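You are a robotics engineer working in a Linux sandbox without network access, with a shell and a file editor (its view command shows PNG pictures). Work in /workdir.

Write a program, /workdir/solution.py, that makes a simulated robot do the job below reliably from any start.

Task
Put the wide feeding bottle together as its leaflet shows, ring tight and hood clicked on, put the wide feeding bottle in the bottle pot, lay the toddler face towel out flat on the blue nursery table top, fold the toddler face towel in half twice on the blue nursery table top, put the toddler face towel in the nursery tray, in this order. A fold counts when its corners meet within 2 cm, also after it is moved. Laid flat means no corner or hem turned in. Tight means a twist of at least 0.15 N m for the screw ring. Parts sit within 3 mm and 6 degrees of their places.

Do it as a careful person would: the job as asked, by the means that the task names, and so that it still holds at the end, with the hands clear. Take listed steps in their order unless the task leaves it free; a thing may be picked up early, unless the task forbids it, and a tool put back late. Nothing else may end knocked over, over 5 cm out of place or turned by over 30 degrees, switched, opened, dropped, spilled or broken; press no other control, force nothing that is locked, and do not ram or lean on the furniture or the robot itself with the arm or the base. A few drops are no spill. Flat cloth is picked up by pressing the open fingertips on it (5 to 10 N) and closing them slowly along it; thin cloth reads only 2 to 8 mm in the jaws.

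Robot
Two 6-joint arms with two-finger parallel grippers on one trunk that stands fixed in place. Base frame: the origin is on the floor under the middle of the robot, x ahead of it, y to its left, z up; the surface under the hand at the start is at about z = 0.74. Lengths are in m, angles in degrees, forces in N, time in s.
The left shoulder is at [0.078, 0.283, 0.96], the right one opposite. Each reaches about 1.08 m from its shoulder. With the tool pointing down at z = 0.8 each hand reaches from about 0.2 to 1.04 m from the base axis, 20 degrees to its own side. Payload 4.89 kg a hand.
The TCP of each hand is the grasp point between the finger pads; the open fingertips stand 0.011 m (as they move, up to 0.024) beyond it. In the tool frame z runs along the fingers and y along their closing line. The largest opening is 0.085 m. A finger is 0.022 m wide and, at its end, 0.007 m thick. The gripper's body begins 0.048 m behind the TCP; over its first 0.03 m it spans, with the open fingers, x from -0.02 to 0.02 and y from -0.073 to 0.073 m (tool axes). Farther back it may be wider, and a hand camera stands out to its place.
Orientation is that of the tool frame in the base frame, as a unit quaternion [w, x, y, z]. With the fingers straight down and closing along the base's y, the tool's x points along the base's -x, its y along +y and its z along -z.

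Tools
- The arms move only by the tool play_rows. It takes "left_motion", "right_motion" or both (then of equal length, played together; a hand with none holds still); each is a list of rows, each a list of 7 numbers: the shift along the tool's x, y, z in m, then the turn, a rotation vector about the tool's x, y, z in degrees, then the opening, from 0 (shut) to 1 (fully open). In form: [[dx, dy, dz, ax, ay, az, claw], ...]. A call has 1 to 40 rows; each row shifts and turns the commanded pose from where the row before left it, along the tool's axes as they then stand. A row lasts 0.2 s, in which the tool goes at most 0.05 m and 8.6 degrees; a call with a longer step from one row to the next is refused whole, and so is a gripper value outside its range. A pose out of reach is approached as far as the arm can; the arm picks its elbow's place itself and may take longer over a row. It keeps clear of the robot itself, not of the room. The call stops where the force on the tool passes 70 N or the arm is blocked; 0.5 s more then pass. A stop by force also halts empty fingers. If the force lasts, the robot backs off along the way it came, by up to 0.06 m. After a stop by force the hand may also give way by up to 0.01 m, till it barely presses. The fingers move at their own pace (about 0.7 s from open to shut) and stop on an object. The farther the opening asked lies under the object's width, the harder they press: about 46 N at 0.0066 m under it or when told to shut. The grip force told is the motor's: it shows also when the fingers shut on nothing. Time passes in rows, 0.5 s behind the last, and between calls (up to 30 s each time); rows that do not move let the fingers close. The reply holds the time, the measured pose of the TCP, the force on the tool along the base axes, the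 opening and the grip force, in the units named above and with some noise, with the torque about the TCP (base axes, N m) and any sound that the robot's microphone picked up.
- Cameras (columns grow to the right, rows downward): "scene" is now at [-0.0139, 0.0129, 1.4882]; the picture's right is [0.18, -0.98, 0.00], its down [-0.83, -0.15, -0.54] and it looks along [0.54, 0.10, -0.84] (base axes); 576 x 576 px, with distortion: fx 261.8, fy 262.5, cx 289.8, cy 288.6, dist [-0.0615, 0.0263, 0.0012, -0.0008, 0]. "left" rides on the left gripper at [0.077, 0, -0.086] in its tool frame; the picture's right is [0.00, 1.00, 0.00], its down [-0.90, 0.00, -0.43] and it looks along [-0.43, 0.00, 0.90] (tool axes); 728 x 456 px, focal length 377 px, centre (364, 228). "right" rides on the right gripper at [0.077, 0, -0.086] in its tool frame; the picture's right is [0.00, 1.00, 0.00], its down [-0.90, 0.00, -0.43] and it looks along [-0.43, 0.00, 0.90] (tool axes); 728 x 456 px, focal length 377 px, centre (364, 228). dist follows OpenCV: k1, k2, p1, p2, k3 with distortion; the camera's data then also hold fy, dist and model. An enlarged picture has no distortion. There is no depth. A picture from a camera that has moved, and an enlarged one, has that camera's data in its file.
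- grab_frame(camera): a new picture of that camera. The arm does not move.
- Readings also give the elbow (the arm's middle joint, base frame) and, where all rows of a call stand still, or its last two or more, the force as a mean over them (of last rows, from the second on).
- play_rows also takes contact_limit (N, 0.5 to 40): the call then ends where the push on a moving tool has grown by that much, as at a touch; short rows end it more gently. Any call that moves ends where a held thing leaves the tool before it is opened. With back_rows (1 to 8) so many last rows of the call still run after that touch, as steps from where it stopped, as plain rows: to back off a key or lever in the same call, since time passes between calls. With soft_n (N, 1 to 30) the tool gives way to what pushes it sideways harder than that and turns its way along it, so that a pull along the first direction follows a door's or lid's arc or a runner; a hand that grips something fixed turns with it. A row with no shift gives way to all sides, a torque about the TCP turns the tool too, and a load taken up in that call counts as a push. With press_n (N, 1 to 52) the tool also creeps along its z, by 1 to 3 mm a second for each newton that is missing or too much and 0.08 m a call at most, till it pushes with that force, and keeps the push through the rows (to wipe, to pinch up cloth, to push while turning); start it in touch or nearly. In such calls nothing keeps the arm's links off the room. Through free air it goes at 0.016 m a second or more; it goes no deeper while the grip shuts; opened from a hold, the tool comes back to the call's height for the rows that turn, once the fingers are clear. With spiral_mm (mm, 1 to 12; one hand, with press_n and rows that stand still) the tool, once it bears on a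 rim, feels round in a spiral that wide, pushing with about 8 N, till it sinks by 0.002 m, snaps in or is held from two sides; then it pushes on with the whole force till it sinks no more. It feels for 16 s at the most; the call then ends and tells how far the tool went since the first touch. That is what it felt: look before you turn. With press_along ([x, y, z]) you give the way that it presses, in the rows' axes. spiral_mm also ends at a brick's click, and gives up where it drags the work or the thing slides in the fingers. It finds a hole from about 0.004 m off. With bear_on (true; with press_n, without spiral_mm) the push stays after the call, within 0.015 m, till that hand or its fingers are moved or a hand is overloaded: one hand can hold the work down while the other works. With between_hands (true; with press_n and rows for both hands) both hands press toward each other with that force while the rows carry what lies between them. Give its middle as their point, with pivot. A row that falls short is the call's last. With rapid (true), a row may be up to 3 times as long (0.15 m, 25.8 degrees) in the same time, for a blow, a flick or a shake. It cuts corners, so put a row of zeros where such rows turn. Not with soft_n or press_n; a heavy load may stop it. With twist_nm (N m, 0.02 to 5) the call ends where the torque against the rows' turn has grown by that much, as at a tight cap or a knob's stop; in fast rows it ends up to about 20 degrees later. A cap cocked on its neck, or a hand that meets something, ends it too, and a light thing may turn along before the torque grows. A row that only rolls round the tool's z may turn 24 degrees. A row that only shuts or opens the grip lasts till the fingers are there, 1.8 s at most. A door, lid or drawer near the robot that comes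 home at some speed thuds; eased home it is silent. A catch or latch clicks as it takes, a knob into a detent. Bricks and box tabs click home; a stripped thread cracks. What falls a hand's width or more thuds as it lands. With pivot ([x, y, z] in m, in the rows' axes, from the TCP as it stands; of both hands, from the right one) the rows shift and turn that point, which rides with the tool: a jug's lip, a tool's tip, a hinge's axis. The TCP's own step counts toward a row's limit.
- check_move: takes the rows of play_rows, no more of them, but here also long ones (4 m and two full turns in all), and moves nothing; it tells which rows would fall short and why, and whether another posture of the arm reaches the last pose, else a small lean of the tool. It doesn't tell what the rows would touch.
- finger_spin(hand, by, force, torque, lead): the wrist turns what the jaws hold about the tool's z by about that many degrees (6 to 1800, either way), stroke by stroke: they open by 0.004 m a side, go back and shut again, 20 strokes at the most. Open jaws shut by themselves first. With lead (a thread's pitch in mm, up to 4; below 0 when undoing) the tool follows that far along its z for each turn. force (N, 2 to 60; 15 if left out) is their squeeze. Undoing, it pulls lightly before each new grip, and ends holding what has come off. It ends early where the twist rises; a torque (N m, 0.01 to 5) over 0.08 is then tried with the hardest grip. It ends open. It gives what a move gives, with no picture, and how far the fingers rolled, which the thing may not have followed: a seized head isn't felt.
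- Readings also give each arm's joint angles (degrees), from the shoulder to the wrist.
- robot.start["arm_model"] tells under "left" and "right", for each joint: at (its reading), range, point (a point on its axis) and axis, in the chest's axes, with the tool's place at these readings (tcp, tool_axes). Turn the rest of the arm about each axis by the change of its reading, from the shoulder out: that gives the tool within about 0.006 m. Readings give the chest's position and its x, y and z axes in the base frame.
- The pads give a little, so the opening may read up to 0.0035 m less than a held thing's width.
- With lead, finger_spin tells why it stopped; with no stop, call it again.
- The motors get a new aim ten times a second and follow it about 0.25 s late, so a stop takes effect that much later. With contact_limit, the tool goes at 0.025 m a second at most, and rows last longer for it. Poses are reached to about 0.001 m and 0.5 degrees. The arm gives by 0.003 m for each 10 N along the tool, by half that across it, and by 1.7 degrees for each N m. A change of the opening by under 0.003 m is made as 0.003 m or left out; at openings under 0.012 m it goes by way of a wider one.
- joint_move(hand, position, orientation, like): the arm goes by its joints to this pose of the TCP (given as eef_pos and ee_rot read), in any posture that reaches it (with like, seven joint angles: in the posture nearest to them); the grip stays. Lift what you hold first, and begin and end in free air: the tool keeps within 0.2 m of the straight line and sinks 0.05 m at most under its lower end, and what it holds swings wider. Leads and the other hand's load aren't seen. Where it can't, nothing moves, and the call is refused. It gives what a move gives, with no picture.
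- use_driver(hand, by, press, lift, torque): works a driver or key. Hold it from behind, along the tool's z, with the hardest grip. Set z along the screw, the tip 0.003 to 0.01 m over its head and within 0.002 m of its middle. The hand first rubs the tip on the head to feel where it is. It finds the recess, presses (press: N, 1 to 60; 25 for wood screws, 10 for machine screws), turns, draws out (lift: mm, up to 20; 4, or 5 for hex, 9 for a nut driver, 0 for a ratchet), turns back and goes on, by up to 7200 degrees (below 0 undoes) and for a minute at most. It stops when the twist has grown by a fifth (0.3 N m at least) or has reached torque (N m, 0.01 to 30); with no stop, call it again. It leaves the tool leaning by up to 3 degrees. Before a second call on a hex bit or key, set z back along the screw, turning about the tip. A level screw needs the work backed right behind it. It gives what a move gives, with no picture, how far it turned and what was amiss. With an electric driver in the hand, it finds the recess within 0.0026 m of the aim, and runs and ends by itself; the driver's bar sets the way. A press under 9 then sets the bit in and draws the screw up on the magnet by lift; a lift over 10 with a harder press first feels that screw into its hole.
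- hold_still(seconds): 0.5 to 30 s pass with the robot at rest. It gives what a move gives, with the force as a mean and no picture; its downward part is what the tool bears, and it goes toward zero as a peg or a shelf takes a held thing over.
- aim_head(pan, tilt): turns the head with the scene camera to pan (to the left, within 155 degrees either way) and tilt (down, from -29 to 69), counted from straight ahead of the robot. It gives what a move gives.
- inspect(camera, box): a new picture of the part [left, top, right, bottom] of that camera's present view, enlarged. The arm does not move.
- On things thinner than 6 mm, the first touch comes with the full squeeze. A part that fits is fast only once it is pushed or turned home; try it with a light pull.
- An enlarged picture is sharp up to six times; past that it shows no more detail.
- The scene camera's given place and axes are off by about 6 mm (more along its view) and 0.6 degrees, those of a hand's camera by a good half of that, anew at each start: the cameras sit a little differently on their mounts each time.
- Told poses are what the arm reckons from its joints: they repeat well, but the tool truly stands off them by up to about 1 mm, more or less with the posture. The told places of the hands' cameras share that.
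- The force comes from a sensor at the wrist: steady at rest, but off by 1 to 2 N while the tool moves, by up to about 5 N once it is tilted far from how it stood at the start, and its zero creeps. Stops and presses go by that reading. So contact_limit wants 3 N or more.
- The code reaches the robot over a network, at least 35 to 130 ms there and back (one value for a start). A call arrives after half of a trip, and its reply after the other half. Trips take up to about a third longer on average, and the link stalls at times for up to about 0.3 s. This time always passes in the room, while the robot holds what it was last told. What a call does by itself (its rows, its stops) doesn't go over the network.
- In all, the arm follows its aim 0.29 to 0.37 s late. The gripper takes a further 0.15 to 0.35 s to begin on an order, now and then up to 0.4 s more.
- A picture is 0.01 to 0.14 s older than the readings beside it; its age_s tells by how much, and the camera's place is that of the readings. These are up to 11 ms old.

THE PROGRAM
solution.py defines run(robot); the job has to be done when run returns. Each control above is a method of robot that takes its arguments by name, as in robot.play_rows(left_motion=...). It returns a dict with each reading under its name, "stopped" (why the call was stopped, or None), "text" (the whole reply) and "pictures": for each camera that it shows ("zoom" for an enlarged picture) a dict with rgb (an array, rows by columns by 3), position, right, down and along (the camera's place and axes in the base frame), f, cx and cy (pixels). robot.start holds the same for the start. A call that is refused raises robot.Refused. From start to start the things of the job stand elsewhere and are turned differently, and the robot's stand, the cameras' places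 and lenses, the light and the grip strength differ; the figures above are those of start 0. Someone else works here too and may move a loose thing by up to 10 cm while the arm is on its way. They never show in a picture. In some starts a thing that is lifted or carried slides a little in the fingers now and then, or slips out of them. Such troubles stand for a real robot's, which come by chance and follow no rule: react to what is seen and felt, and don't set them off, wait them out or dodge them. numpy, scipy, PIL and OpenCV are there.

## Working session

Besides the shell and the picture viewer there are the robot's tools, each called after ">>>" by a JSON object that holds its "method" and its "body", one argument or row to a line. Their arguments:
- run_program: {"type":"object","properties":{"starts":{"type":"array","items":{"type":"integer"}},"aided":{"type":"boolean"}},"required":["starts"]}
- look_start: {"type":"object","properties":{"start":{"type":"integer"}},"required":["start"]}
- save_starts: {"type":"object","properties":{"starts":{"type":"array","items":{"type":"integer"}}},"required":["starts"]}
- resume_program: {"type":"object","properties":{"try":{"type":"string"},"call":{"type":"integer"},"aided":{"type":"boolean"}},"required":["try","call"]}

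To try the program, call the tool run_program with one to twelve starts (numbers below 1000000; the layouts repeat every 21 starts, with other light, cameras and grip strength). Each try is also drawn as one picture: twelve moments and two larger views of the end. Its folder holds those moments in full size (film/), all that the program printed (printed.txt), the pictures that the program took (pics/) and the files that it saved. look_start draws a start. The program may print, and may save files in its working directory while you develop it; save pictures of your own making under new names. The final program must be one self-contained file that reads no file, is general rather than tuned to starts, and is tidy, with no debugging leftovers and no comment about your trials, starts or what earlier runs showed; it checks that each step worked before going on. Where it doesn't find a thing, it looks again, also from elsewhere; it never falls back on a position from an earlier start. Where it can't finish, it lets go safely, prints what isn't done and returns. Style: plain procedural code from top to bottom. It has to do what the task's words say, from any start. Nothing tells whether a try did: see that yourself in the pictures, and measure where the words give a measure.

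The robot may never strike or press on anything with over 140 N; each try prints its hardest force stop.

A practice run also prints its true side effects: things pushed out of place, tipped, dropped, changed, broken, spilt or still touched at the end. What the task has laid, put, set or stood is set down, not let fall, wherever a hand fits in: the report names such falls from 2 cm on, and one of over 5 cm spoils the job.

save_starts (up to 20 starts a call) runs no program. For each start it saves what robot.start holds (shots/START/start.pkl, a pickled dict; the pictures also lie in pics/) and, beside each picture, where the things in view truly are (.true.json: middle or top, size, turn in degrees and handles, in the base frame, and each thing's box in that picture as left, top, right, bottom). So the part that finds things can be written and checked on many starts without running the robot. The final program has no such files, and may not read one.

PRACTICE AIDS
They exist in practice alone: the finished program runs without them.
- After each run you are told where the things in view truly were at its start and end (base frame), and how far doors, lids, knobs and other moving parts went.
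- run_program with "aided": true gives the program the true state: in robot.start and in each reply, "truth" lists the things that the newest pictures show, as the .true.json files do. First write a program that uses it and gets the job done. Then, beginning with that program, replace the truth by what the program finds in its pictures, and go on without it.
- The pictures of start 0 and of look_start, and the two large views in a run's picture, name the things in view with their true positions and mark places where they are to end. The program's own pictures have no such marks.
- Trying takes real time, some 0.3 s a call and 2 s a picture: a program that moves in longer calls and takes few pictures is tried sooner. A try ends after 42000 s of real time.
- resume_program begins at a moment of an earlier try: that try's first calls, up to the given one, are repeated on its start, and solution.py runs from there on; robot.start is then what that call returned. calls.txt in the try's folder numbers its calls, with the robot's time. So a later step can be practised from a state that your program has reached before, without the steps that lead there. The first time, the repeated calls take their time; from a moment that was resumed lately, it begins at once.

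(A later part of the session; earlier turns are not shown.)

```bash
cd /workdir && cat dev/s5a_cloth.py dev/s5b_towel.py
```

```text
# ---------------------------------------------------------------- the towel in pictures

def across(vector):
    return np.array([-vector[1], vector[0]])


def bearing(vector):
    return np.degrees(np.arctan2(vector[1], vector[0]))


def towel_outline(view):
    """Points 2 mm apart, anticlockwise round the largest patch of the towel's colour in a view, and its area."""
    outlines = cv2.findContours(view['cloth'], cv2.RETR_EXTERNAL, cv2.CHAIN_APPROX_NONE)[0]
    points = max(outlines, key=cv2.contourArea, default=np.zeros((1, 1, 2)))[:, 0, ::-1] * view['cell'] + view['corner']
    area = cv2.contourArea(points.astype(np.float32), oriented=True)
    if abs(area) < 0.001:
        return None, 0.0
    points = gaussian_filter1d(points[::1 if area > 0 else -1], 1.2, axis=0, mode='wrap')
    along = np.cumsum(np.linalg.norm(points - np.roll(points, 1, 0), axis=1))
    marks = np.arange(0, along[-1], 0.002)
    return np.stack([np.interp(marks, along, part, period=along[-1]) for part in points.T], 1), abs(area)


def corners_of(outline):
    """The pointed places of an outline, each with its two edges, their angle and the outline's points close by."""
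    ahead, behind = np.roll(outline, -10, 0) - outline, np.roll(outline, 10, 0) - outline
    angles = np.degrees(np.arctan2(*ahead.T) - np.arctan2(*behind.T)) % 360
    corners = []
    for at in np.flatnonzero((angles < 140) & (angles == minimum_filter1d(angles, 19, mode='wrap'))):
        sides = [outline[(at + way * np.arange(2, 16)) % len(outline)] for way in (1, -1)]
        edges = np.array([unit(side[-4:].mean(0) - side[:4].mean(0)) for side in sides])
        corners.append({'tip': outline[at], 'edges': edges, 'rim': np.concatenate([[outline[at]], *sides]),
                        'angle': np.degrees(np.arccos(np.clip(edges[0] @ edges[1], -1, 1)))})
    return corners


def corner_near(outline, place, within):
    corners = [] if outline is None else corners_of(outline)
    corners = [corner for corner in corners if np.linalg.norm(corner['tip'] - place) < within]
    return min(corners, key=lambda corner: np.linalg.norm(corner['tip'] - place), default=None)


def look_at_towel(robot, z=CLOTH):
    """The towel's outline and area as the head camera sees them with the hands aside."""
    outline = towel_outline(survey(robot))[0]
    if outline is None:
        raise GiveUp('the towel is not to be seen')
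    middle = (outline.min(0) + outline.max(0)) / 2
    half = np.ptp(outline, axis=0).max() / 2 + 0.06
    outline, area = towel_outline(plan_view(enlarged(robot, middle, half), middle, half + 0.06, 0.001, z))
    if outline is None:
        raise GiveUp('the towel is not to be seen')
    return outline, area


def top_layer(view, seeds):
    """The view with only the topmost layer as its cloth: what lies even with the seeds, up to the nearest edges."""
    light = cv2.GaussianBlur(view['light'], (0, 0), 0.8)
    even = view['cloth'] * (np.hypot(*np.gradient(light)) < 0.035)
    patches = cv2.connectedComponents(cv2.erode(even, None), connectivity=4)[1]
    top = np.bincount(sample(view, patches, seeds).ravel(), minlength=2)[1:].argmax() + 1
    return dict(view, cloth=cv2.dilate((patches == top).astype(np.uint8), None, iterations=3))


def corner_below(robot, hand, expected, seeds=None):
    """The corner that a hand's camera sees at about the expected place, or None; with seeds, one of their layer."""
    view = hand_view(robot, hand, expected, 0.14, CLOTH)
    return corner_near(towel_outline(view if seeds is None else top_layer(view, seeds))[0], expected, 0.04)


def long_hems(outline, within):
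    """The pairs of square corners, left and right, that a straight hem joins which has the towel's length to within
    that much; the nearest first."""
    corners = [corner for corner in corners_of(outline) if abs(corner['angle'] - 90) < 22]
    hems = []
    for left, right in product(corners, corners):
        hem = right['tip'] - left['tip']
        straight = min((left['edges'] @ unit(hem)).max(), (right['edges'] @ -unit(hem)).max()) > 0.92
        if straight and unit(hem)[1] < -0.75 and abs(np.linalg.norm(hem) - TOWEL[1]) < within:
            hems.append((left, right))
    return sorted(hems, key=lambda pair: pair[0]['tip'][0] + pair[1]['tip'][0])


def outermost(corner, way):
    """The tip of the oblong, with a side along that way, that takes in all the layers at a corner."""
    axes = np.array([way, across(way)])
    axes *= -np.sign(axes @ corner['edges'].sum(0))[:, None]
    return (corner['rim'] @ axes.T).max(0) @ axes


def box_of(outline):
    """The four corners of the smallest oblong round an outline: near left, near right, far left, far right."""
    points = cv2.boxPoints(cv2.minAreaRect(outline.astype(np.float32))).astype(float)
    left, right = np.split(points[np.argsort(-points[:, 1])], 2)
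    return np.stack([left[np.argsort(left[:, 0])], right[np.argsort(right[:, 0])]], 1).reshape(4, 2)


def lowest_tip(pictures, spots):
    """The place at which to pinch the lowest tip of the towel that hangs over the given spots, by what shows as cloth
    in all the pictures. None if nothing does."""
    masks = [np.pad(towel_coloured(smoothed(picture))[1:-1, 1:-1], 1) for picture in pictures]

    def cloth_at(z):
        inside = spots
        for picture, mask in zip(pictures, masks):
            column, row = np.clip(pixels(picture, inside, z), 0, np.array(mask.shape[::-1]) - 1).round().astype(int).T
            inside = inside[mask[row, column] > 0]
        return inside

    for z in np.arange(HIGH - 0.46, HIGH - 0.06, 0.003):
        tip = cloth_at(z)
        if len(tip) > 2:
            over = cloth_at(z + 0.018)
            over = over[np.linalg.norm(over - tip[len(tip) // 2], axis=1) < 0.04]
            if len(over) > 4:
                return np.r_[over.mean(0), z + 0.018]
    return None


# ---------------------------------------------------------------- pinching cloth

def spot_grip(spot, yaw):
    """A pinch that closes on a spot from both sides."""
    return {'start': spot, 'end': spot, 'yaw': yaw, 'lean': 0.0, 'gap': PINCH_GAP}


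def edge_grip(point, inward, yaw, lean=0.0, flap=FLAP, gap=PINCH_GAP):
    """A pinch of an edge at a point: one finger pins the cloth a flap's length in, and the other, which the lean
    brings lower, sweeps up to it."""
    return {'start': point + inward * (flap - gap / 2), 'end': point + inward * (flap - 0.003), 'yaw': yaw, 'gap': gap,
            'lean': lean * np.sign(inward @ heading(yaw + 90))}


def corner_grip(corner, toward):
    """A pinch of a corner, on the hem that leads toward a point."""
    which = np.argmax(corner['edges'] @ (toward - corner['tip']))
    hem = corner['edges'][which]
    inset = INSET + max(0.0, FLAP * (corner['edges'][1 - which] @ hem))
    return edge_grip(corner['tip'] + inset * hem, across(hem) * (1 - 2 * which), bearing(hem))


def can_grip(hand, grip):
    """Tells if a hand can make a pinch, and sets its yaw to one that the wrist can take."""
    grip['yaw'] = (grip['yaw'] + 90 * SIDE[hand] + 180) % 360 - 180 - 90 * SIDE[hand]
    if grip['yaw'] * SIDE[hand] > 60 or abs(grip['yaw'] - bearing(grip['start'] - SHOULDER[hand])) > 168:
        grip.update(yaw=grip['yaw'] - 180 * np.sign(grip['yaw']), lean=-grip['lean'])
    return (0.3 < reach(hand, grip['start']) < 0.88 and inside_table(grip['start']) > 0.008
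            and room_at(grip['start'], TABLE + 0.028, grip['yaw'], grip['gap']) > 0.001)


def hem_grips(tips, inward):
    """Pinches, by hand, at both ends of the hem between a left and a right corner, and whether both can be made."""
    hem = unit(tips[1] - tips[0])
    grips = {hand: edge_grip(tip + INSET * SIDE[hand] * hem, inward, bearing(SIDE[hand] * hem))
             for hand, tip in zip(HANDS, tips)}
    return grips, all([can_grip(hand, grip) for hand, grip in grips.items()])


def can_fold(tips):
    """Tells if the towel lies flat between four corners, where the hands can get at all of them."""
    near, far = tips.reshape(2, 2, 2)
    way = unit((near - far).sum(0))
    return (np.linalg.norm(near - far, axis=1).min() > TOWEL[0] - 0.024
            and hem_grips(far, way)[1] and hem_grips(near - 0.03 * way, -way)[1])


def has_cloth(hand):
    return 0.0008 < jaws(hand) < 0.035 and AIM[hand][6] < 0.001


def holders():
    return [hand for hand in HANDS if has_cloth(hand)]


def hover(robot, grips, z=0.82):
    """Brings the open hands over their pinches, from the sides where there are two."""
    park(robot, [hand for hand in HANDS if hand not in grips and not has_cloth(hand)])
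    side = 0.04 * (len(grips) - 1)
    play(robot, [{hand: to(z=max(AIM[hand][2], TRAVEL)) for hand in grips},
                 {hand: to(grip['start'] + (0, side * SIDE[hand]), 0.94, grip['yaw'], grip['gap'], step=0.09, turn=20)
                  for hand, grip in grips.items()}, {hand: to() for hand in grips}], rapid=True)
    play(robot, [{hand: to(grip['start'], TRAVEL) for hand, grip in grips.items()}, {hand: to(z=z) for hand in grips},
                 {hand: to() for hand in grips}])


def pinch(robot, grips, low):
    """Presses the open fingertips on the cloth, from a height just over it, closes them and lifts a little.
    Tells if all the hands then hold cloth."""
    if play(robot, [{hand: to(grip['start'], yaw=grip['yaw'], lean=grip['lean']) for hand, grip in grips.items()},
                    {hand: to(z=low, step=0.012) for hand in grips}]):
        return False
    for _ in range(3):
        play(robot, [{hand: to() for hand in grips}] * 6, press_n=7)
        if all(READING[hand + '_contact_force'][2] > 4 for hand in grips):
            break
    closing = [{hand: to(grip['start'] + (grip['end'] - grip['start']) * part, gap=grip['gap'] * (1 - part),
                         lean=grip['lean']) for hand, grip in grips.items()} for part in (*np.linspace(0, 1, 9), 1)]
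    play(robot, closing, press_n=7)
    play(robot, [{hand: to(z=tcp(hand)[2] + 0.012, step=0.008) for hand in grips}, {hand: to() for hand in grips}])
    return all(map(has_cloth, grips))


def let_go(robot, hands, gap=PINCH_GAP):
    """Opens the hands, draws them back along their fingers and lifts them."""
    outs = {hand: AIM[hand][:3] - 0.045 * tool_axes(AIM[hand])[:, 2] for hand in hands}
    play(robot, [{hand: to(gap=gap) for hand in hands},
                 {hand: to(out, out[2], tilt=AIM[hand][4], lean=AIM[hand][5], step=0.015) for hand, out in outs.items()},
                 {hand: to(out, max(out[2], TRAVEL)) for hand, out in outs.items()}])


def lean_toward(hand, way, degrees):
    """The lean that tips the hand's body that far along a way, and with it the flap in its jaws; less where the arm is
    already folded close."""
    degrees = np.clip(220 * (reach(hand, AIM[hand]) - 0.25), 0, degrees)
    return -degrees * np.sign(way @ heading(AIM[hand][3] + 90))


def pinch_corners(robot, corners, toward, seeds=None):
    """Pinches a corner with each hand that has one, after a look from close by; if one fails, they let go again."""
    grips = {hand: corner_grip(corner, toward[hand]) for hand, corner in corners.items()}
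    if not all([can_grip(hand, grip) for hand, grip in grips.items()]):
        return False
    hover(robot, grips)
    seen = {hand: corner_below(robot, hand, corner['tip'], seeds) for hand, corner in corners.items()}
    if None not in seen.values():
        for hand, key in product(corners, ('start', 'end')):
            grips[hand][key] = grips[hand][key] + seen[hand]['tip'] - corners[hand]['tip']
        if pinch(robot, grips, TABLE + 0.044):
            return True
    let_go(robot, corners)
    return False


def pinch_middle(robot, outline, turn):
    """Pinches the towel well inside its outline, however it lies."""
    if any(gap_to(name, outline.mean(0)) < 0.02 for name in ('basket', 'tray') if name in PLACE):
        outline = look_at_towel(robot, TABLE + 0.035)[0]
    spots = grid(outline.mean(0), 0.1, 0.01).reshape(-1, 2)
    depths = np.array([cv2.pointPolygonTest(outline.astype(np.float32), tuple(spot), True) for spot in spots])
    for name in PLACE:
        depths = np.minimum(depths, np.abs(gap_to(name, spots)) - (0.06 if name in ('pot', 'leaflet') else 0.02))
    spot = spots[depths.argmax()]
    hand = min(HANDS, key=lambda one: reach(one, spot))
    yaws = np.roll([0, -90, -45], turn) * SIDE[hand]
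    grip = spot_grip(spot, max(yaws, key=lambda yaw: min(room_at(spot, 0.78, yaw, PINCH_GAP, ['basket']), 0.01)))
    hover(robot, {hand: grip}, 0.86)
    view = hand_view(robot, hand, spot, 0.1, TABLE + 0.02)
    if sample(view, view['cloth'], grid(spot, 0.016, 0.004)).mean() > 0.5:
        go(robot, hand, to(z=0.78, step=0.005), contact_limit=5)
        if pinch(robot, {hand: grip}, AIM[hand][2]):
            return
    let_go(robot, [hand])


# ---------------------------------------------------------------- spreading the towel

def towel_place():
    """The middle and yaw of the roomiest place for the flat towel, its long side across, and how long a run-up there
    is to its near side. At worst it reaches over the rim of the basket or the tray."""
    box = np.array([(-1, 1), (-1, -1), (1, -1), (1, 1)]) * TOWEL / 2
    sides = np.concatenate([np.linspace(box[at - 1], box[at], 6)[1:] for at in range(4)])
    middles = grid(SCENE['middle'], 0.168, 0.008).reshape(-1, 2)
    best = (-9.0,)
    for yaw in range(-20, 21, 5):
        points, corners = middles[:, None] + turned(sides, yaw), middles[:, None] + turned(box, yaw)
        firm = [inside_table(corners).min(1) + 0.005,
                0.9 - np.maximum(reach('left', corners[:, 3]), reach('right', corners[:, 2])),
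                np.minimum(reach('left', corners[:, 0]), reach('right', corners[:, 1])) - 0.29]
        firm += [gap_to(name, points[:, 14:]).min(1) - 0.025 * (name == 'leaflet') for name in PLACE]
        run_up = np.minimum((corners[:, :2, 0].min(1) - 0.28) / heading(yaw)[0], 0.1)
        if 'pot' in PLACE:
            offset = turned(PLACE['pot'][:2] - middles, -yaw)
            beyond = np.abs(offset) - box[3]
            firm += [np.linalg.norm(np.maximum(beyond, 0), axis=1) + np.minimum(beyond.max(1), 0) - 0.04,
                     gap_to('pot', corners).min(1) - 0.1]
            in_front = (offset[:, 0] < 0) & (beyond[:, 1] < 0.045)
            run_up = np.where(in_front, np.minimum(run_up, beyond[:, 0] - 0.045), run_up)
        rooms = np.minimum(firm + [gap_to(name, points).min(1) for name in PLACE], 0.06)
        score = rooms.min(0) + 0.3 * rooms.mean(0) + 3 * np.minimum(firm, 0).sum(0) + 0.25 * np.minimum(run_up, 0.07)
        at = np.argmax(score - 0.02 * np.linalg.norm(middles - SCENE['middle'], axis=1))
        if score[at] - 2e-4 * abs(yaw) > best[0]:
            best = (score[at] - 2e-4 * abs(yaw), middles[at], yaw, run_up[at])
    return best[1:]


def hanging_line(holder):
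    return np.array([0.58, 0.07 * SIDE[holder]])


def holding_high(hand):
    return to(hanging_line(hand), HIGH, -50 * SIDE[hand], tilt=-30, step=0.045)


def from_the_side(hand, xy, z, yaw, short=0.0, **rest):
    """An end for a hand that points nearly level, from its own side, and stays that far short of a place."""
    return to(xy[:2] - short * heading(-yaw * SIDE[hand]), z, -yaw * SIDE[hand], tilt=-80, **rest)


def take_lowest_tip(robot, holder, taker, missed):
    """The free hand sees how far the towel hangs down, looks at its lowest tip from three sides with the camera level
    with it, and pinches it. Tells if it has it; if not, the place is added to those missed, which it leaves out."""
    line = hanging_line(holder)

    def look(z, yaw):
        end = from_the_side(taker, line, z, yaw, 0.17, gap=FULLY_OPEN, step=0.07, turn=16)
        go(robot, taker, end, to(), rapid=True)
        return hand_picture(robot, taker)

    tip = lowest_tip([look(1.12, 52)], line + np.outer(np.arange(-0.12, 0.12, 0.002), heading(90 - 52 * SIDE[taker])))
    level = HIGH - 0.1 if tip is None else tip[2] + 0.045
    spots = grid(line, 0.12, 0.003).reshape(-1, 2)
    for place in missed[-2:]:
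        spots = spots[np.linalg.norm(spots - place, axis=1) > 0.02]
    tip = lowest_tip([look(level, yaw) for yaw in (15, 33, 52)], spots)
    if tip is None:
        return False
    z = max(tip[2], HIGH - 0.42)
    go(robot, taker, from_the_side(taker, tip, z, 52, 0.09), from_the_side(taker, tip, z, 52, step=0.025), to(),
       to(gap=0))
    if has_cloth(taker):
        return True
    missed.append(tip[:2])
    go(robot, taker, to(gap=FULLY_OPEN), from_the_side(taker, tip, z, 52, 0.12))
    return False


def change_hands(robot, holder, taker, length):
    """The two hands that hold the towel change places, the upper for the lower, and the one that was up lets go. With
    only a short length between them, it lets go when they are side by side."""
    line = hanging_line(taker)
    play(robot, [{hand: to((line[0], SIDE[hand] * np.clip(0.42 * length, 0.055, 0.11)), HIGH - length / 2, -50 * SIDE[hand],
                           tilt=-55, step=0.045) for hand in HANDS}])
    if length > 0.22:
        play(robot, [{taker: holding_high(taker), holder: from_the_side(holder, line, HIGH - 0.9 * length, 50, 0.025)}])
    go(robot, holder, to(gap=FULLY_OPEN), from_the_side(holder, AIM[holder], AIM[holder][2], 52, 0.14, step=0.035))
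    go(robot, taker, holding_high(taker))


def take_diagonal(robot):
    """Hands the towel from hand to hand by its lowest tip, till the two hold opposite corners, both freshly taken.
    Tells if they do."""
    holder, = holders()
    taker = HANDS[holder == 'left']
    go(robot, taker, to(gap=FULLY_OPEN))
    park(robot, [taker])
    go(robot, holder, to(z=max(AIM[holder][2], 1.0), step=0.035),
       to(hanging_line(holder) + (0, 0.08 * SIDE[holder]), 1.25, -50 * SIDE[holder], tilt=-15), holding_high(holder))
    missed, fresh = [], False
    for _ in range(5):
        if not has_cloth(holder):
            break
        if take_lowest_tip(robot, holder, taker, missed):
            length = np.linalg.norm(tcp(holder) - tcp(taker))
            if length > 0.32 and fresh:
                return True
            change_hands(robot, holder, taker, length)
            holder, taker, missed, fresh = taker, holder, [], True
    go(robot, taker, to(hanging_line(taker) + (-0.1, 0.25 * SIDE[taker]), 1.12, tilt=-30))
    park(robot, [taker])
    middle = towel_place()[0]
    go(robot, holder, to(middle - 0.08, HANG), to(z=1.02, step=0.03), to(middle + 0.08, 0.8, step=0.03))
    let_go(robot, [holder])
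    return False


def held_line(middle, yaw, width, z, lean=0, **pace):
    """Ends for both hands side by side about a place, no higher than the arms reach there."""
    spots = {hand: middle + SIDE[hand] * width / 2 * heading(yaw + 90) for hand in HANDS}
    z = min([z] + [0.95 + 2 * max(0.875 - reach(hand, spot), 0) for hand, spot in spots.items()])
    return {hand: to(spot, z, yaw - 90 * SIDE[hand], lean=-lean * SIDE[hand], **pace) for hand, spot in spots.items()}


def draw_taut(robot, width):
    """Hangs the towel between the hands, at first that far apart, and draws it taut. Gives how far apart they then
    are, or 0 if one has lost it."""
    middle = towel_place()[0]
    play(robot, [held_line(middle, 0, width, HANG, step=0.04), {hand: to() for hand in HANDS}])
    if len(holders()) == 2:
        play(robot, [held_line(middle, 0, 0.44, HANG, step=0.004)], contact_limit=3)
    return np.linalg.norm(tcp('left') - tcp('right')) * (len(holders()) == 2)


def draw_out(robot, width, way):
    """Draws the towel that hangs between the hands out over its place. The way has, for each leg, how far beyond the
    place's near side the hands are, their height and their lean."""
    middle, yaw, run_up = towel_place()
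    way = [(TOWEL[0] / 2, HANG, 0), (-run_up, HANG, 0), *[(-run_up, way[0][1], 0)] * 3, *way[1:]]
    play(robot, [held_line(middle + (part - TOWEL[0] / 2) * heading(yaw), yaw, width, z, lean, step=0.03)
                 for part, z, lean in way] + [{hand: to() for hand in HANDS}])
    return heading(yaw)


def take_long_hem(robot):
    """Lays the towel, held by opposite corners, down as a triangle. Its two other corners then stand out side by side,
    each a long hem away from the farther hand; the nearer hand lets go and pinches the one that lies on top."""
    taut = draw_taut(robot, np.linalg.norm(tcp('left') - tcp('right')) - 0.02)
    if not taut:
        return
    forward = draw_out(robot, taut - 0.03, [(0, TABLE + 0.25, 0), (0.06, TABLE + 0.17, 0), (0.2, TABLE + 0.08, 0)])
    middle = (tcp('left') + tcp('right'))[:2] / 2
    view = plan_view(enlarged(robot, middle - 0.13 * forward, 0.18), middle - 0.1 * forward, 0.2, 0.001, CLOTH)
    both, top = (towel_outline(layers)[0] for layers in (view, top_layer(view, grid(middle - 0.03 * forward, 0.02, 0.002))))
    corner = None if top is None else corner_near(top, top[np.argmin(top @ forward)], 0.02)
    hand = 'left'
    if corner:
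        both_tips = both[both @ forward < corner['tip'] @ forward + 0.03].mean(0)
        hand = HANDS[int((2 * corner['tip'] - middle - both_tips) @ across(forward) < 0)]
    toward = {hand: tcp(HANDS[hand == 'left'])[:2]}
    let_go(robot, [hand])
    for _ in range(2 if corner else 0):
        if pinch_corners(robot, {hand: corner}, toward, grid(corner['tip'] + 0.045 * corner['edges'].sum(0), 0.01, 0.002)):
            break


def shake(robot):
    """Flicks the towel that hangs between the hands, so that layers which cling to each other part."""
    play(robot, [{hand: to(AIM[hand][:2] - (0.1 * out, 0), AIM[hand][2] - 0.08 * out, step=0.14) for hand in HANDS}
                 for out in (1, 0) * 4 + (0,) * 3], rapid=True)


def hangs_open(robot):
    """Tells if the towel hangs between the hands as an open sheet, about as far down as its short side is long."""
    picture = corrected(robot.grab_frame(camera='scene')['pictures']['scene'])
    cloth, line = towel_coloured(smoothed(picture)), np.linspace(tcp('left'), tcp('right'), 21)[2:-2]
    at = np.array([pixels(picture, line[:, :2], line[:, 2:] - down) for down in (0.17, 0.29)]).round().astype(int)
    within, beyond = cloth[at[..., 1].clip(0, len(cloth) - 1), at[..., 0].clip(0, len(cloth) - 1)].mean(1)
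    return within > 0.85 and beyond < 0.5


def lay_flat(robot):
    """Lifts the towel by the two pinched corners, shakes it open if need be and lays it out. If it does not hang open
    from a long hem, one hand lets go."""
    between = tcp('left')[:2] - tcp('right')[:2]
    halfway = (tcp('left')[:2] - between / 2 + towel_place()[0]) / 2
    width = max(np.linalg.norm(between) - 0.015, HANDS_APART)
    play(robot, [{hand: to(z=0.96, step=0.035) for hand in HANDS},
                 held_line(halfway, bearing(-across(between)) / 2, width, 1.09, step=0.04)])
    for attempt in range(3):
        taut = draw_taut(robot, width)
        if not taut:
            return
        if (attempt or taut > TOWEL[1] - 0.06) and taut < TOWEL[1] + 0.005 and hangs_open(robot):
            landing = TOWEL[0] - LANDS
            draw_out(robot, taut - 0.005, [(0, TABLE + TOWEL[0], 0), (0.055, TABLE + TOWEL[0] - 0.055, 0),
                                           (landing - 0.025, TABLE + 0.05, 20), (landing, TABLE + 0.04, 20)])
            return let_go(robot, HANDS, 0.05)
        width = max(taut - 0.03, HANDS_APART + 0.02)
        if attempt < 2:
            play(robot, [held_line(towel_place()[0], 0, width, HANG)])
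            shake(robot)
    let_go(robot, [max(HANDS, key=jaws)])


def take_up(robot, outline, turn):
    """Takes hold of a towel that does not lie flat with one hand: by its nearest corner, or else in the middle. A fold
    that is held by both its layers does not fall open, so it turns these aside like pages till it has a single one."""
    for page in range(3 * (turn % 4 < 3)):
        corners = [corner for corner in corners_of(outline) if 50 < corner['angle'] < 130]
        if not corners:
            break
        corner = min(corners, key=lambda one: one['tip'].sum())
        hand = min(HANDS, key=lambda one: reach(one, corner['tip']))
        if not pinch_corners(robot, {hand: corner}, {hand: corner['tip'] + (0, 1)}):
            break
        if jaws(hand) < 0.0048 or page == 2:
            return
        go(robot, hand, *[to(AIM[hand][:2] + (0, aside), TABLE + over, step=0.03)
                          for aside, over in ((0.07, 0.14), (0.16, 0.15), (0.24, 0.09))])
        let_go(robot, [hand])
        outline = look_at_towel(robot)[0]
    pinch_middle(robot, outline, turn)


def spread_towel(robot, anew):
    """Opens the towel in the air and lays it out, till it lies flat with its long side across. Where only a corner or
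    a hem is amiss, it lays it once more by a hem that is in order. Gives the corners, in the order of box_of."""
    touch_ups = 0
    for turn in range(20):
        if READING['time'] > PATIENCE:
            break
        if not holders():
            outline, area = look_at_towel(robot)
            hems = long_hems(outline, 0.028)
            tips = np.array([corner['tip'] for hem in hems for corner in hem])
            if len(hems) == 2 and (turn or not anew) and can_fold(tips):
                return tips
            if area > 0.7 * np.prod(TOWEL):
                hems += long_hems(outline, 0.07)
            if hems and area > 0.45 * np.prod(TOWEL) and touch_ups < 4:
                left, right = hems[touch_ups // 2 % len(hems)]
                touch_ups += 1
                pinch_corners(robot, {'left': left, 'right': right}, {'left': right['tip'], 'right': left['tip']})
            else:
                touch_ups = 0
                take_up(robot, outline, turn)
        if len(holders()) == 1 and take_diagonal(robot):
            take_long_hem(robot)
        if len(holders()) == 2:
            lay_flat(robot)
    raise GiveUp('the towel does not lie flat')
```

```bash
cd /workdir && cat dev/s5c_fold.py dev/s9_run.py dev/dbg.py dev/x5.py dev/x6.py dev/b.sh
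```

```text
# ---------------------------------------------------------------- folding the towel

def fold_gauge(robot, hand, way, inset):
    """Measures an unfinished fold from the hand that holds it about that far in from the side hem. Gives the corner
    that it heads for and how far behind the hand the crease lies, or None if the corner isn't there."""
    view = hand_view(robot, hand, half=0.18, z=CLOTH)
    points, outward = grid((0, 0), 0.18, 0.001)[view['cloth'] > 0], -heading(AIM[hand][3])
    points = points[points @ outward < np.linalg.norm(inset) + 0.035]
    if np.sum(points @ way > 0.025) < 200:
        return None
    side = np.sort(points[points @ way > 0.025] @ outward)[-30]
    band = np.sort(points[np.abs(points @ outward - side + 0.018) < 0.018] @ way)
    return tcp(hand)[:2] + band[-10] * way + side * outward, -band[10]


def swing_over(robot, stays, insets, way, length, low, still_to_go):
    """Folds the pinched hem over, in an arc flat enough to leave the rest where it lies, down to the height low. Each
    hand keeps its inset to the side of the corner that stays, and goes the last bit by sight: still_to_go tells how
    far, from the hand and its distances to that corner and to the crease. Gives where those corners lie, or None if it went amiss."""
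    starts, high = {hand: tcp(hand)[:2] for hand in stays}, low + 0.15 * length - 0.01
    ends = {hand: stays[hand] + insets[hand] - (0.04 + 0.14 * length) * way for hand in stays}
    play(robot, [{hand: to(start + part * (ends[hand] - start), z, step=0.018) for hand, start in starts.items()}
                 for part, z in ((0.15, low + 0.01), (0.45, high), (0.65, high), (1, low), (1, low))])
    for _ in range(6):
        seen = {hand: fold_gauge(robot, hand, way, insets[hand]) for hand in stays}
        if None in seen.values() or not all(map(has_cloth, stays)):
            return None
        stays = {hand: corner for hand, (corner, _) in seen.items()}
        offs = {hand: stays[hand] + insets[hand] - tcp(hand)[:2] for hand in stays}
        aheads = {hand: still_to_go(hand, offs[hand] @ way, crease) for hand, (_, crease) in seen.items()}
        held_back = min(0, *aheads.values()) / 2
        shifts = {hand: way * np.clip(min(aheads[hand] + held_back, off @ way - 0.03), 0, 0.018)
                  + across(way) * (off @ across(way)) for hand, off in offs.items()}
        longest = max(map(np.linalg.norm, shifts.values()))
        if longest > 0.06:
            return None
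        play(robot, [{hand: to(AIM[hand][:2] + shift, step=0.008) for hand, shift in shifts.items()},
                     {hand: to() for hand in stays}])
        if longest < 0.004:
            break
    return stays


def stacked_corners(robot, hand, place, way, layers):
    """Looks at the corners that lie stacked at a place. Gives the topmost one and the two that stand out most, from
    that place: along the way, and toward the side of the hand's camera."""
    axes = np.array([way, across(way) * np.sign(across(way) @ -heading(AIM[hand][3]))])
    view = hand_view(robot, hand, place, 0.12, TABLE + 0.005 * layers)
    spots = grid((-0.01, -0.01), 0.045, 0.001)
    top, every = (spots[sample(view, seen['cloth'], place + spots @ axes) > 0]
                  for seen in (top_layer(view, place + grid((-0.048, -0.048), 0.012, 0.002) @ axes), view))
    if min(len(top), len(every)) < 200:
        return -0.06 * np.eye(3, 2)
    return np.array([top[np.argmax(top.sum(1))], *every[np.argmax(every @ heading([20, 70]).T, axis=0)]])


def spread_of(corners):
    return np.linalg.norm(corners - corners[:, None], axis=-1).max()


def folded_box(robot, depth, width, layers):
    """The corners, in the order of box_of, if the towel lies as a tidy oblong of about that size; else None."""
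    outline, area = look_at_towel(robot, CLOTH + 0.0025 * layers)
    box = box_of(outline)
    sides = np.linalg.norm(box[[2, 1]] - box[0], axis=1)
    return box if np.abs(sides - 0.008 - (depth, width)).max() < 0.025 and area > 0.83 * sides.prod() else None


def fold_lengthwise(robot, tips):
    """Folds the flat towel with both hands, its far hem onto the near one, till the crease lies halfway. The upper
    layer is put down a little to the right, since the second fold will push its left end out. Gives, for the left end
    and the right, how far the upper corner will then lie off the lower one (to the right, to the front), or None."""
    stays, moves = tips.reshape(2, 2, 2)
    hem, way = unit(stays[1] - stays[0]), unit((stays - moves).sum(0))
    hover(robot, hem_grips(moves, way)[0])
    seen = [corner_below(robot, hand, tip) for hand, tip in zip(HANDS, moves)]
    if None in seen:
        return None
    lower = None
    grips = hem_grips(np.array([outermost(corner, way) for corner in seen]), way)[0]
    if pinch(robot, grips, TABLE + 0.033) and max(map(jaws, HANDS)) < 0.0055:
        insets = {hand: ((INSET - 0.003) * SIDE[hand] + PUSHED_OUT / 2 - 0.001) * hem for hand in HANDS}
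        lower = swing_over(robot, dict(zip(HANDS, stays)), insets, way, TOWEL[0], TABLE + 0.061,
                           lambda hand, corner, crease: 1.6 * (corner + crease - TO_CREASE[hand]))
        play(robot, [{hand: to(AIM[hand][:2] + 0.008 * way, lean=lean_toward(hand, way, 25)) for hand in HANDS},
                     {hand: to(z=TABLE + 0.043, step=0.01) for hand in HANDS}])
    let_go(robot, HANDS, 0.075)
    if not lower:
        return None
    left, right = (stacked_corners(robot, hand, lower[hand], way, 2)[:, ::-1] for hand in HANDS)
    under = left[2] if left[2, 0] > left[0, 0] + 0.006 else 0
    return np.array([left[0] - under + (PUSHED_OUT, 0), right[0]])


def fold_across(robot, offsets):
    """Folds the left end of the strip onto its right end, with one hand that takes both layers. Gives how far apart
    the four corners then lie, from what shows of them and the offsets that the first fold left."""
    for attempt in range(4):
        box = folded_box(robot, TOWEL[0] / 2, TOWEL[1], 2)
        if box is None:
            break
        tips, creases = box.reshape(2, 2, 2)
        way, inset = unit(tips[1] - tips[0]), 0.45 * (creases - tips).mean(0)
        hand = 'left' if reach('left', tips[1] + inset) < max(0.85, reach('right', tips[0] + inset)) else 'right'
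        grip = edge_grip(tips[0] + inset, way, bearing(inset), 6 + attempt, 0.05, 0.07)
        can_grip(hand, grip)
        hover(robot, {hand: grip}, 0.83)
        seen = corner_below(robot, hand, tips[0])
        if seen is None:
            continue
        for key in ('start', 'end'):
            grip[key] = grip[key] + outermost(seen, way) - tips[0]
        if pinch(robot, {hand: grip}, TABLE + 0.036) and jaws(hand) > 0.0058:
            inset = (tcp(hand)[:2] - outermost(seen, way)) @ across(way) + np.diff(np.abs(offsets[:, 1]))[0] / 2
            lower = swing_over(robot, {hand: tips[1]}, {hand: inset * across(way)}, way, TOWEL[1], TABLE + 0.072,
                               lambda hand, corner, crease: corner - 0.062)
            go(robot, hand, to(z=TABLE + 0.052, step=0.01))
            let_go(robot, [hand])
            if not lower:
                break
            shown, bottom = stacked_corners(robot, hand, lower[hand], way, 4), -np.maximum(offsets[1], 0) - (0.004, 0)
            return spread_of(np.array([*shown, shown[0] + offsets[0], bottom, bottom + offsets[1]]))
        let_go(robot, [hand], grip['gap'])
    return np.inf


def lay_folded(robot, length, middle, yaw):
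    """Lifts the folded towel by its last fold and lays it on the tray's floor, loose ends first. The hand leans back
    as far as makes up for how the layers shift on each other in the bend. A thin pinch leaves the lowest layer more
    slack, which stays behind where it first touches, so the hand then draws the towel less far."""
    back, hang, floor, lean = heading(yaw + 90), length - 0.03, TABLE + 0.004, 28 * np.sign(AIM['right'][5])
    end = middle + back * (length / 2 - 0.046)
    start = end - back * (hang + np.interp(jaws('right'), (0.0132, 0.015), (0.009, 0.017)))
    high = TABLE + hang + 0.08
    if 'pot' in PLACE and gap_to('pot', np.linspace(AIM['right'][:2], start, 20)).min() < 0.09:
        high = TABLE + hang + height_of('bottle') + 0.03
    go(robot, 'right', to(AIM['right'][:2] - heading(AIM['right'][3] + 90) * hang / 2, TABLE + hang, step=0.015),
       to(z=high, step=0.03), to(start, high, yaw, lean=lean, step=0.03), to(), to(), to(z=floor + hang + 0.006, step=0.015),
       to(start + 0.03 * back, floor + hang - 0.019, lean=lean, step=0.015), to(end, floor + 0.046, lean=lean, step=0.015), to())
    kept = has_cloth('right')
    let_go(robot, ['right'], 0.04)
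    return kept


def grip_folded(robot):
    """Pinches all the layers at the last fold. Gives the folded towel's length, or None."""
    for _ in range(3):
        box = folded_box(robot, TOWEL[0] / 2, TOWEL[1] / 2, 4)
        if box is None:
            return None
        left, right = box[::2].mean(0), box[1::2].mean(0)
        grip = edge_grip(left, unit(right - left), bearing(across(right - left)), 10, 0.06, FULLY_OPEN)
        hover(robot, {'right': grip}, 0.83)
        if pinch(robot, {'right': grip}, TABLE + 0.04) and jaws('right') > 0.0085:
            return np.linalg.norm(right - left)
        let_go(robot, ['right'], FULLY_OPEN)
    return None


def put_in_tray(robot):
    """Lays the folded towel in the tray. Gives how far apart its corners lie there."""
    length, yaw = grip_folded(robot), (PLACE['tray'][2] + 45) % 90 - 45
    if length is None or not lay_folded(robot, length, PLACE['tray'][:2], yaw):
        return np.inf
    box = folded_box(robot, TOWEL[0] / 2 + 0.006, TOWEL[1] / 2, 6)
    if box is None or gap_to('tray', box).max() > 0.012:
        return np.inf
    way = unit(box[1] - box[0])
    travel(robot, 'right', box[1] + 0.03 * across(way), bearing(across(way)))
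    return spread_of(stacked_corners(robot, 'right', box[1], way, 5)) - 0.002


def do_towel(robot):
    """Spreads, folds and trays the towel, and starts over as soon as its corners do not meet."""
    for attempt, limit in enumerate(LIMITS):
        offsets = fold_lengthwise(robot, spread_towel(robot, attempt > 0))
        while offsets is None:
            offsets = fold_lengthwise(robot, spread_towel(robot, True))
        if np.linalg.norm(offsets, axis=1).max() < limit:
            on_table = fold_across(robot, offsets)
            in_tray = put_in_tray(robot) if on_table < limit else np.inf
            if in_tray < limit:
                return max(on_table, in_tray)
    raise GiveUp('the towel is not folded in the tray')


# ---------------------------------------------------------------- the job

def begin(robot):
    READING.update(robot.start)
    for hand in HANDS:
        AIM[hand] = measured_pose(hand, [0, 0, 0, 0, 0, 0, FULLY_OPEN])
        SCENE[hand] = camera_shift(robot.start['pictures'][hand], hand)
    SCENE['offset'] = np.zeros(2)
    survey(robot)


def let_go_safely(robot):
    """Lowers whatever the hands hold till it rests, and opens them."""
    for hand in HANDS:
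        if AIM[hand][6] < 0.001:
            low = TABLE + (HELD[hand][1] - 0.005 if hand in HELD else 0.04)
            go(robot, hand, to(AIM[hand][:2]), to(z=low, step=0.005), contact_limit=4)
            release(robot, hand, FULLY_OPEN)


def run(robot):
    to_do = ['putting the bottle together', 'standing it in the pot', 'spreading, folding and traying the towel']
    try:
        begin(robot)
        assemble_bottle(robot)
        del to_do[0]
        way = put_in_pot(robot)
        to_do = to_do[1:] + ['sliding the pot back'] * bool(way)
        spread = do_towel(robot)
        del to_do[0]
        if spread > MEET:
            print(f'Not done well: the corners of the folded towel lie {100 * spread:.1f} cm apart.')
        if way:
            return_pot(robot, way)
    except (GiveUp, robot.Refused) as trouble:
        print(f'Stopped: {trouble}. Not done: {"; ".join(to_do)}.')
        let_go_safely(robot)
    park(robot)


# ================= development harness =================
import pickle as _pk, time as _tm, sys as _sys, traceback as _tb
from PIL import Image as _Im
_T0=_tm.time(); CAP=10800
def log(*a):
    with open('log.txt','a') as f: f.write(' '.join(str(x) for x in a)+'\n')
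def _where():
    f=_sys._getframe(2); out=[]
    while f:
        n=f.f_code.co_name
        if n not in ('go','play','run','call','_run','hand_picture','<module>','assemble_bottle','wrapped') and f.f_code.co_filename==_where.__code__.co_filename: out.append(f'{n}:{f.f_lineno}' if len(out)<1 else n)
        f=f.f_back
    return '<'.join(out[:3])
def _r(v,k=1000): return ','.join(f'{x*k:.1f}'.rstrip('0').rstrip('.') for x in np.ravel(v))
_SHORT={'wide feeding bottle':'bottle','grip sleeve':'sleeve','air vent':'vent','amber teat':'teat','screw ring':'ring','teat hood':'hood','bottle pot':'pot'}
TRUTH={}
class _Spy:
    def __init__(s,robot): s.r=robot; s.start=robot.start; s.Refused=robot.Refused; s.n=0; s.old={}
    def __getattr__(s,name):
        def call(**k):
            if _tm.time()-_T0>CAP: raise RuntimeError('wall cap')
            w=_where(); r=getattr(s.r,name)(**k); s.n+=1
            if r.get('pictures') and name in ('grab_frame','inspect'):
                p=next(iter(r['pictures'].values())); f=f"{s.n:03d}_{k['camera'][0]}_"+'_'.join(x.split(':')[0] for x in w.split('<')[1:])
                _Im.fromarray(p['rgb']).save(f+'.jpg',quality=92); _pk.dump((p,r.get('truth'),{'AIM':dict(AIM),'PLACE':dict(PLACE),'offset':SCENE.get('offset'),'edge':SCENE.get('edge'),'shift':{h:SCENE.get(h) for h in HANDS},'R':{a:b for a,b in READING.items() if a!='pictures'}}),open(f+'.pkl','wb'))
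                new=[]
                for t in r.get('truth') or []:
                    if 'centre' in t: TRUTH[t['name']]=t
                    if t['name'] in _SHORT and 'centre' in t:
                        v=np.r_[t['centre'],t['tilt']/1000]; o=s.old.get(t['name'])
                        if o is None or np.abs(v-o).max()>0.0011: new.append(f"{_SHORT[t['name']]}({_r(v)})"); s.old[t['name']]=v
                    if 'own_corners' in t:
                        v=np.array(t['own_corners']); o=s.old.get('towel')
                        if o is None or np.abs(v-o).max()>0.0011: new.append('towel '+' '.join(f'({_r(c)})' for c in v)+f" open {t['lies_open']}"); s.old['towel']=v
                log(f'#{s.n} PIC {f}',*new)
            elif 'time' in r:
                hs=[h for h in HANDS if k.get(h+'_motion')] or list(HANDS); o={a:b for a,b in k.items() if 'motion' not in a and a!='rapid'}
                ex=[l[:70] for l in r['text'].split('\n') if l.startswith('heard')]
                st=(r['stopped'] or '').split(';')[0].replace('stopped in ','').replace('the force on the tool changed by as much as was asked','touch')
                log(f"#{s.n} {r['time']:.0f}s {w}",*[f"{h[0].upper()}({_r(r[h+'_eef_pos'])}) o{r[h+'_opening']*1000:.1f} F({_r(r[h+'_contact_force'],1)})"+(f" T({_r(r[h+'_wrist_torque'],100)})" if o else '') for h in hs],o or '',st,*ex)
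            return r
        return call
def _trace(name,fmt):
    inner=globals()[name]
    def wrapped(*a,**k):
        r=inner(*a,**k); t=fmt(r,*a,**k)
        if t: log('   ',name,t)
        return r
    globals()[name]=wrapped
_trace('find_near',lambda r,v,n,xy,*a,**k: f'{n} {r[0]:.2f} d({_r(r[1]-xy)})' if _sys._getframe(2).f_code.co_name!='glance' else '')
_trace('glance',lambda r,ro,h,w: f'{w} {r} '+' '.join(f'{n}({_r(p[:2].round(3))})' for n,p in PLACE.items() if n in ROUND))
_trace('survey',lambda r,ro: ' '.join(f'{n}({_r(p[:2].round(3))})' for n,p in PLACE.items()))
_trace('look_at_towel',lambda r,*a: f'area {r[1]:.4f} '+' '.join(f"({_r(c['tip'].round(3))}|{c['angle']:.0f})" for c in corners_of(r[0])))
_trace('corner_below',lambda r,ro,h,e,*a: 'none' if not r else f"d({_r(r['tip']-e)}) {r['angle']:.0f}")
_trace('outermost',lambda r,c,w: f"({_r(r)}) way({_r(w,100)})")
_trace('lowest_tip',lambda r,*a: 'none' if r is None else f"({_r(r.round(3))})")
_trace('fold_gauge',lambda r,ro,h,w,i: 'none' if r is None else f"{h[0]} ({_r(r[0].round(3))}) front {1000*(r[0]-tcp(h)[:2])@w:.0f} d {1000*((r[0]-tcp(h)[:2])@w+r[1]):.0f} side {1000*(r[0]-tcp(h)[:2])@-heading(AIM[h][3]):.0f}")
_trace('stacked_corners',lambda r,ro,h,p,w,n: f'{h[0]} at({_r(p.round(3))}) '+' '.join(f'({_r(c.round(3))})' for c in r))
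for _n in('fold_lengthwise','fold_across','put_in_tray'): _trace(_n,lambda r,*a: f"=> {None if r is None else _r(np.round(r,3))}")
_trace('draw_taut',lambda r,*a: f'{r:.3f}')
_trace('change_hands',lambda r,ro,h,t,l: f'length {l:.3f}')
_trace('towel_place',lambda r: f'at ({_r(r[0].round(3))}) yaw {r[1]} run {r[2]*1000:.0f}' if _sys._getframe(2).f_code.co_name=='draw_out' else '')
_trace('box_of',lambda r,o: f"{_r(np.linalg.norm(r[[2,1]]-r[0],axis=1))} fill {cv2.contourArea(o.astype(np.float32))/np.linalg.norm(r[[2,1]]-r[0],axis=1).prod():.2f}")
for _n in('way_aside','take_diagonal','pinch_corners','hangs_open','can_fold','lower_into_pot'): _trace(_n,lambda r,*a: f'=> {bool(r)}')
def shot(robot,hands=(),box=[190,150,450,410]):
    robot.inspect(camera='scene',box=box)
    for h in hands: hand_view(robot,h)
def _stages():
    global pinch,let_go,draw_taut,has_cloth
    p0,l0,d0=pinch,let_go,draw_taut
    def pinch(robot,grips,*a,**k):
        r=p0(robot,grips,*a,**k)
        if _sys._getframe(1).f_code.co_name not in('pinch_middle',): shot(robot)
        return r
    def let_go(robot,hands,*a,**k):
        if _sys._getframe(1).f_code.co_name in('fold_lengthwise','lay_folded','fold_across'): shot(robot)
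        return l0(robot,hands,*a,**k)
    global take_lowest_tip
    t0=take_lowest_tip
    def take_lowest_tip(robot,h,t,m):
        r=t0(robot,h,t,m)
        if not r: shot(robot,box=[170,0,430,260])
        return r
    def draw_taut(robot,*a):
        r=d0(robot,*a)
        if _sys._getframe(1).f_code.co_name=='lay_flat': shot(robot,box=[150,40,450,340])
        return r
_run=run
def run(robot):
    try: (globals().get('experiment') or _run)(_Spy(robot))
    except Exception: log(_tb.format_exc()); print(_tb.format_exc()[-300:])
    log('END wall',round(_tm.time()-_T0))
def experiment(robot):
    _stages()
    begin(robot); way=None
    try:
        assemble_bottle(robot); way=put_in_pot(robot); log('BOTTLE DONE')
    except GiveUp as e:
        log('GIVEUP',e); print('GIVEUP',e); let_go_safely(robot)
    try:
        do_towel(robot); log('TOWEL DONE')
    except GiveUp as e:
        log('GIVEUP',e); print('GIVEUP',e); let_go_safely(robot)
    if way: return_pot(robot,way)
    park(robot); shot(robot)
def clear_parts(robot):
    tray=PLACE['tray'][:2]
    names={v:k for k,v in _SHORT.items()}
    for i,n in enumerate(['sleeve','vent','teat','ring','hood']):
        fast=dict(step=0.045 if n=='teat' else 0.13,turn=20)
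        t=TRUTH.get(names[n]); c=np.array(t['centre'][:2]) if t else PLACE[n][:2]
        h='right' if reach('right',c)<0.86 else 'left'
        park(robot,[o for o in HANDS if o!=h]); z=TABLE+PARTS[n]['hold']; yaw=grip_yaws(h,n)[0]
        d=np.array([SCENE['edge'][0]+0.17+0.065*i,tray[1]-0.21 if h=='right' else PLACE['basket'][1]+0.22])
        go(robot,h,to(c,0.91,yaw,PARTS[n]['wide'],**fast),to(),to(z=z,step=0.05),to(),to(gap=0),to(z=0.92,step=0.6*fast['step']),to(d,0.92,0,**fast),to(),to(z=z+0.004,step=0.06),to(),to(gap=0.08),to(z=0.91,step=0.08),rapid=True)
        MOUNTED.append(n); PLACE.pop(n,None)
    try:
        h=close_on(robot,'bottle',False)[0]
        if h=='left':
            set_down(robot,h); close_on(robot,'bottle',False)
        ROUND['bottle']+=[(0.159,0.0125)]
        return put_in_pot(robot)
    except GiveUp as e:
        log('GIVEUP',e); MOUNTED.append('bottle'); PLACE.pop('bottle',None)
CYCLES=2; CAP=4800
def experiment(robot):
    _stages()
    begin(robot)
    clear_parts(robot); log('CLEARED')
    try:
        for cycle in range(CYCLES):
            tips=spread_towel(robot,cycle>0); log('FLAT')
            if fold_lengthwise(robot,tips) and fold_across(robot) and put_in_tray(robot): log('TOWEL DONE')
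            if _tm.time()-_T0>CAP-1800: break
    except GiveUp as e:
        log('GIVEUP',e); print('GIVEUP',e); let_go_safely(robot)
    park(robot); shot(robot)
#!/bin/bash
cd /workdir; dev/mk.sh dev/s1_head.py dev/s2_vision.py dev/s3_move.py dev/s4_bottle.py dev/s5a_cloth.py dev/s5b_towel.py dev/s5c_fold.py dev/s9_run.py "$@"
```

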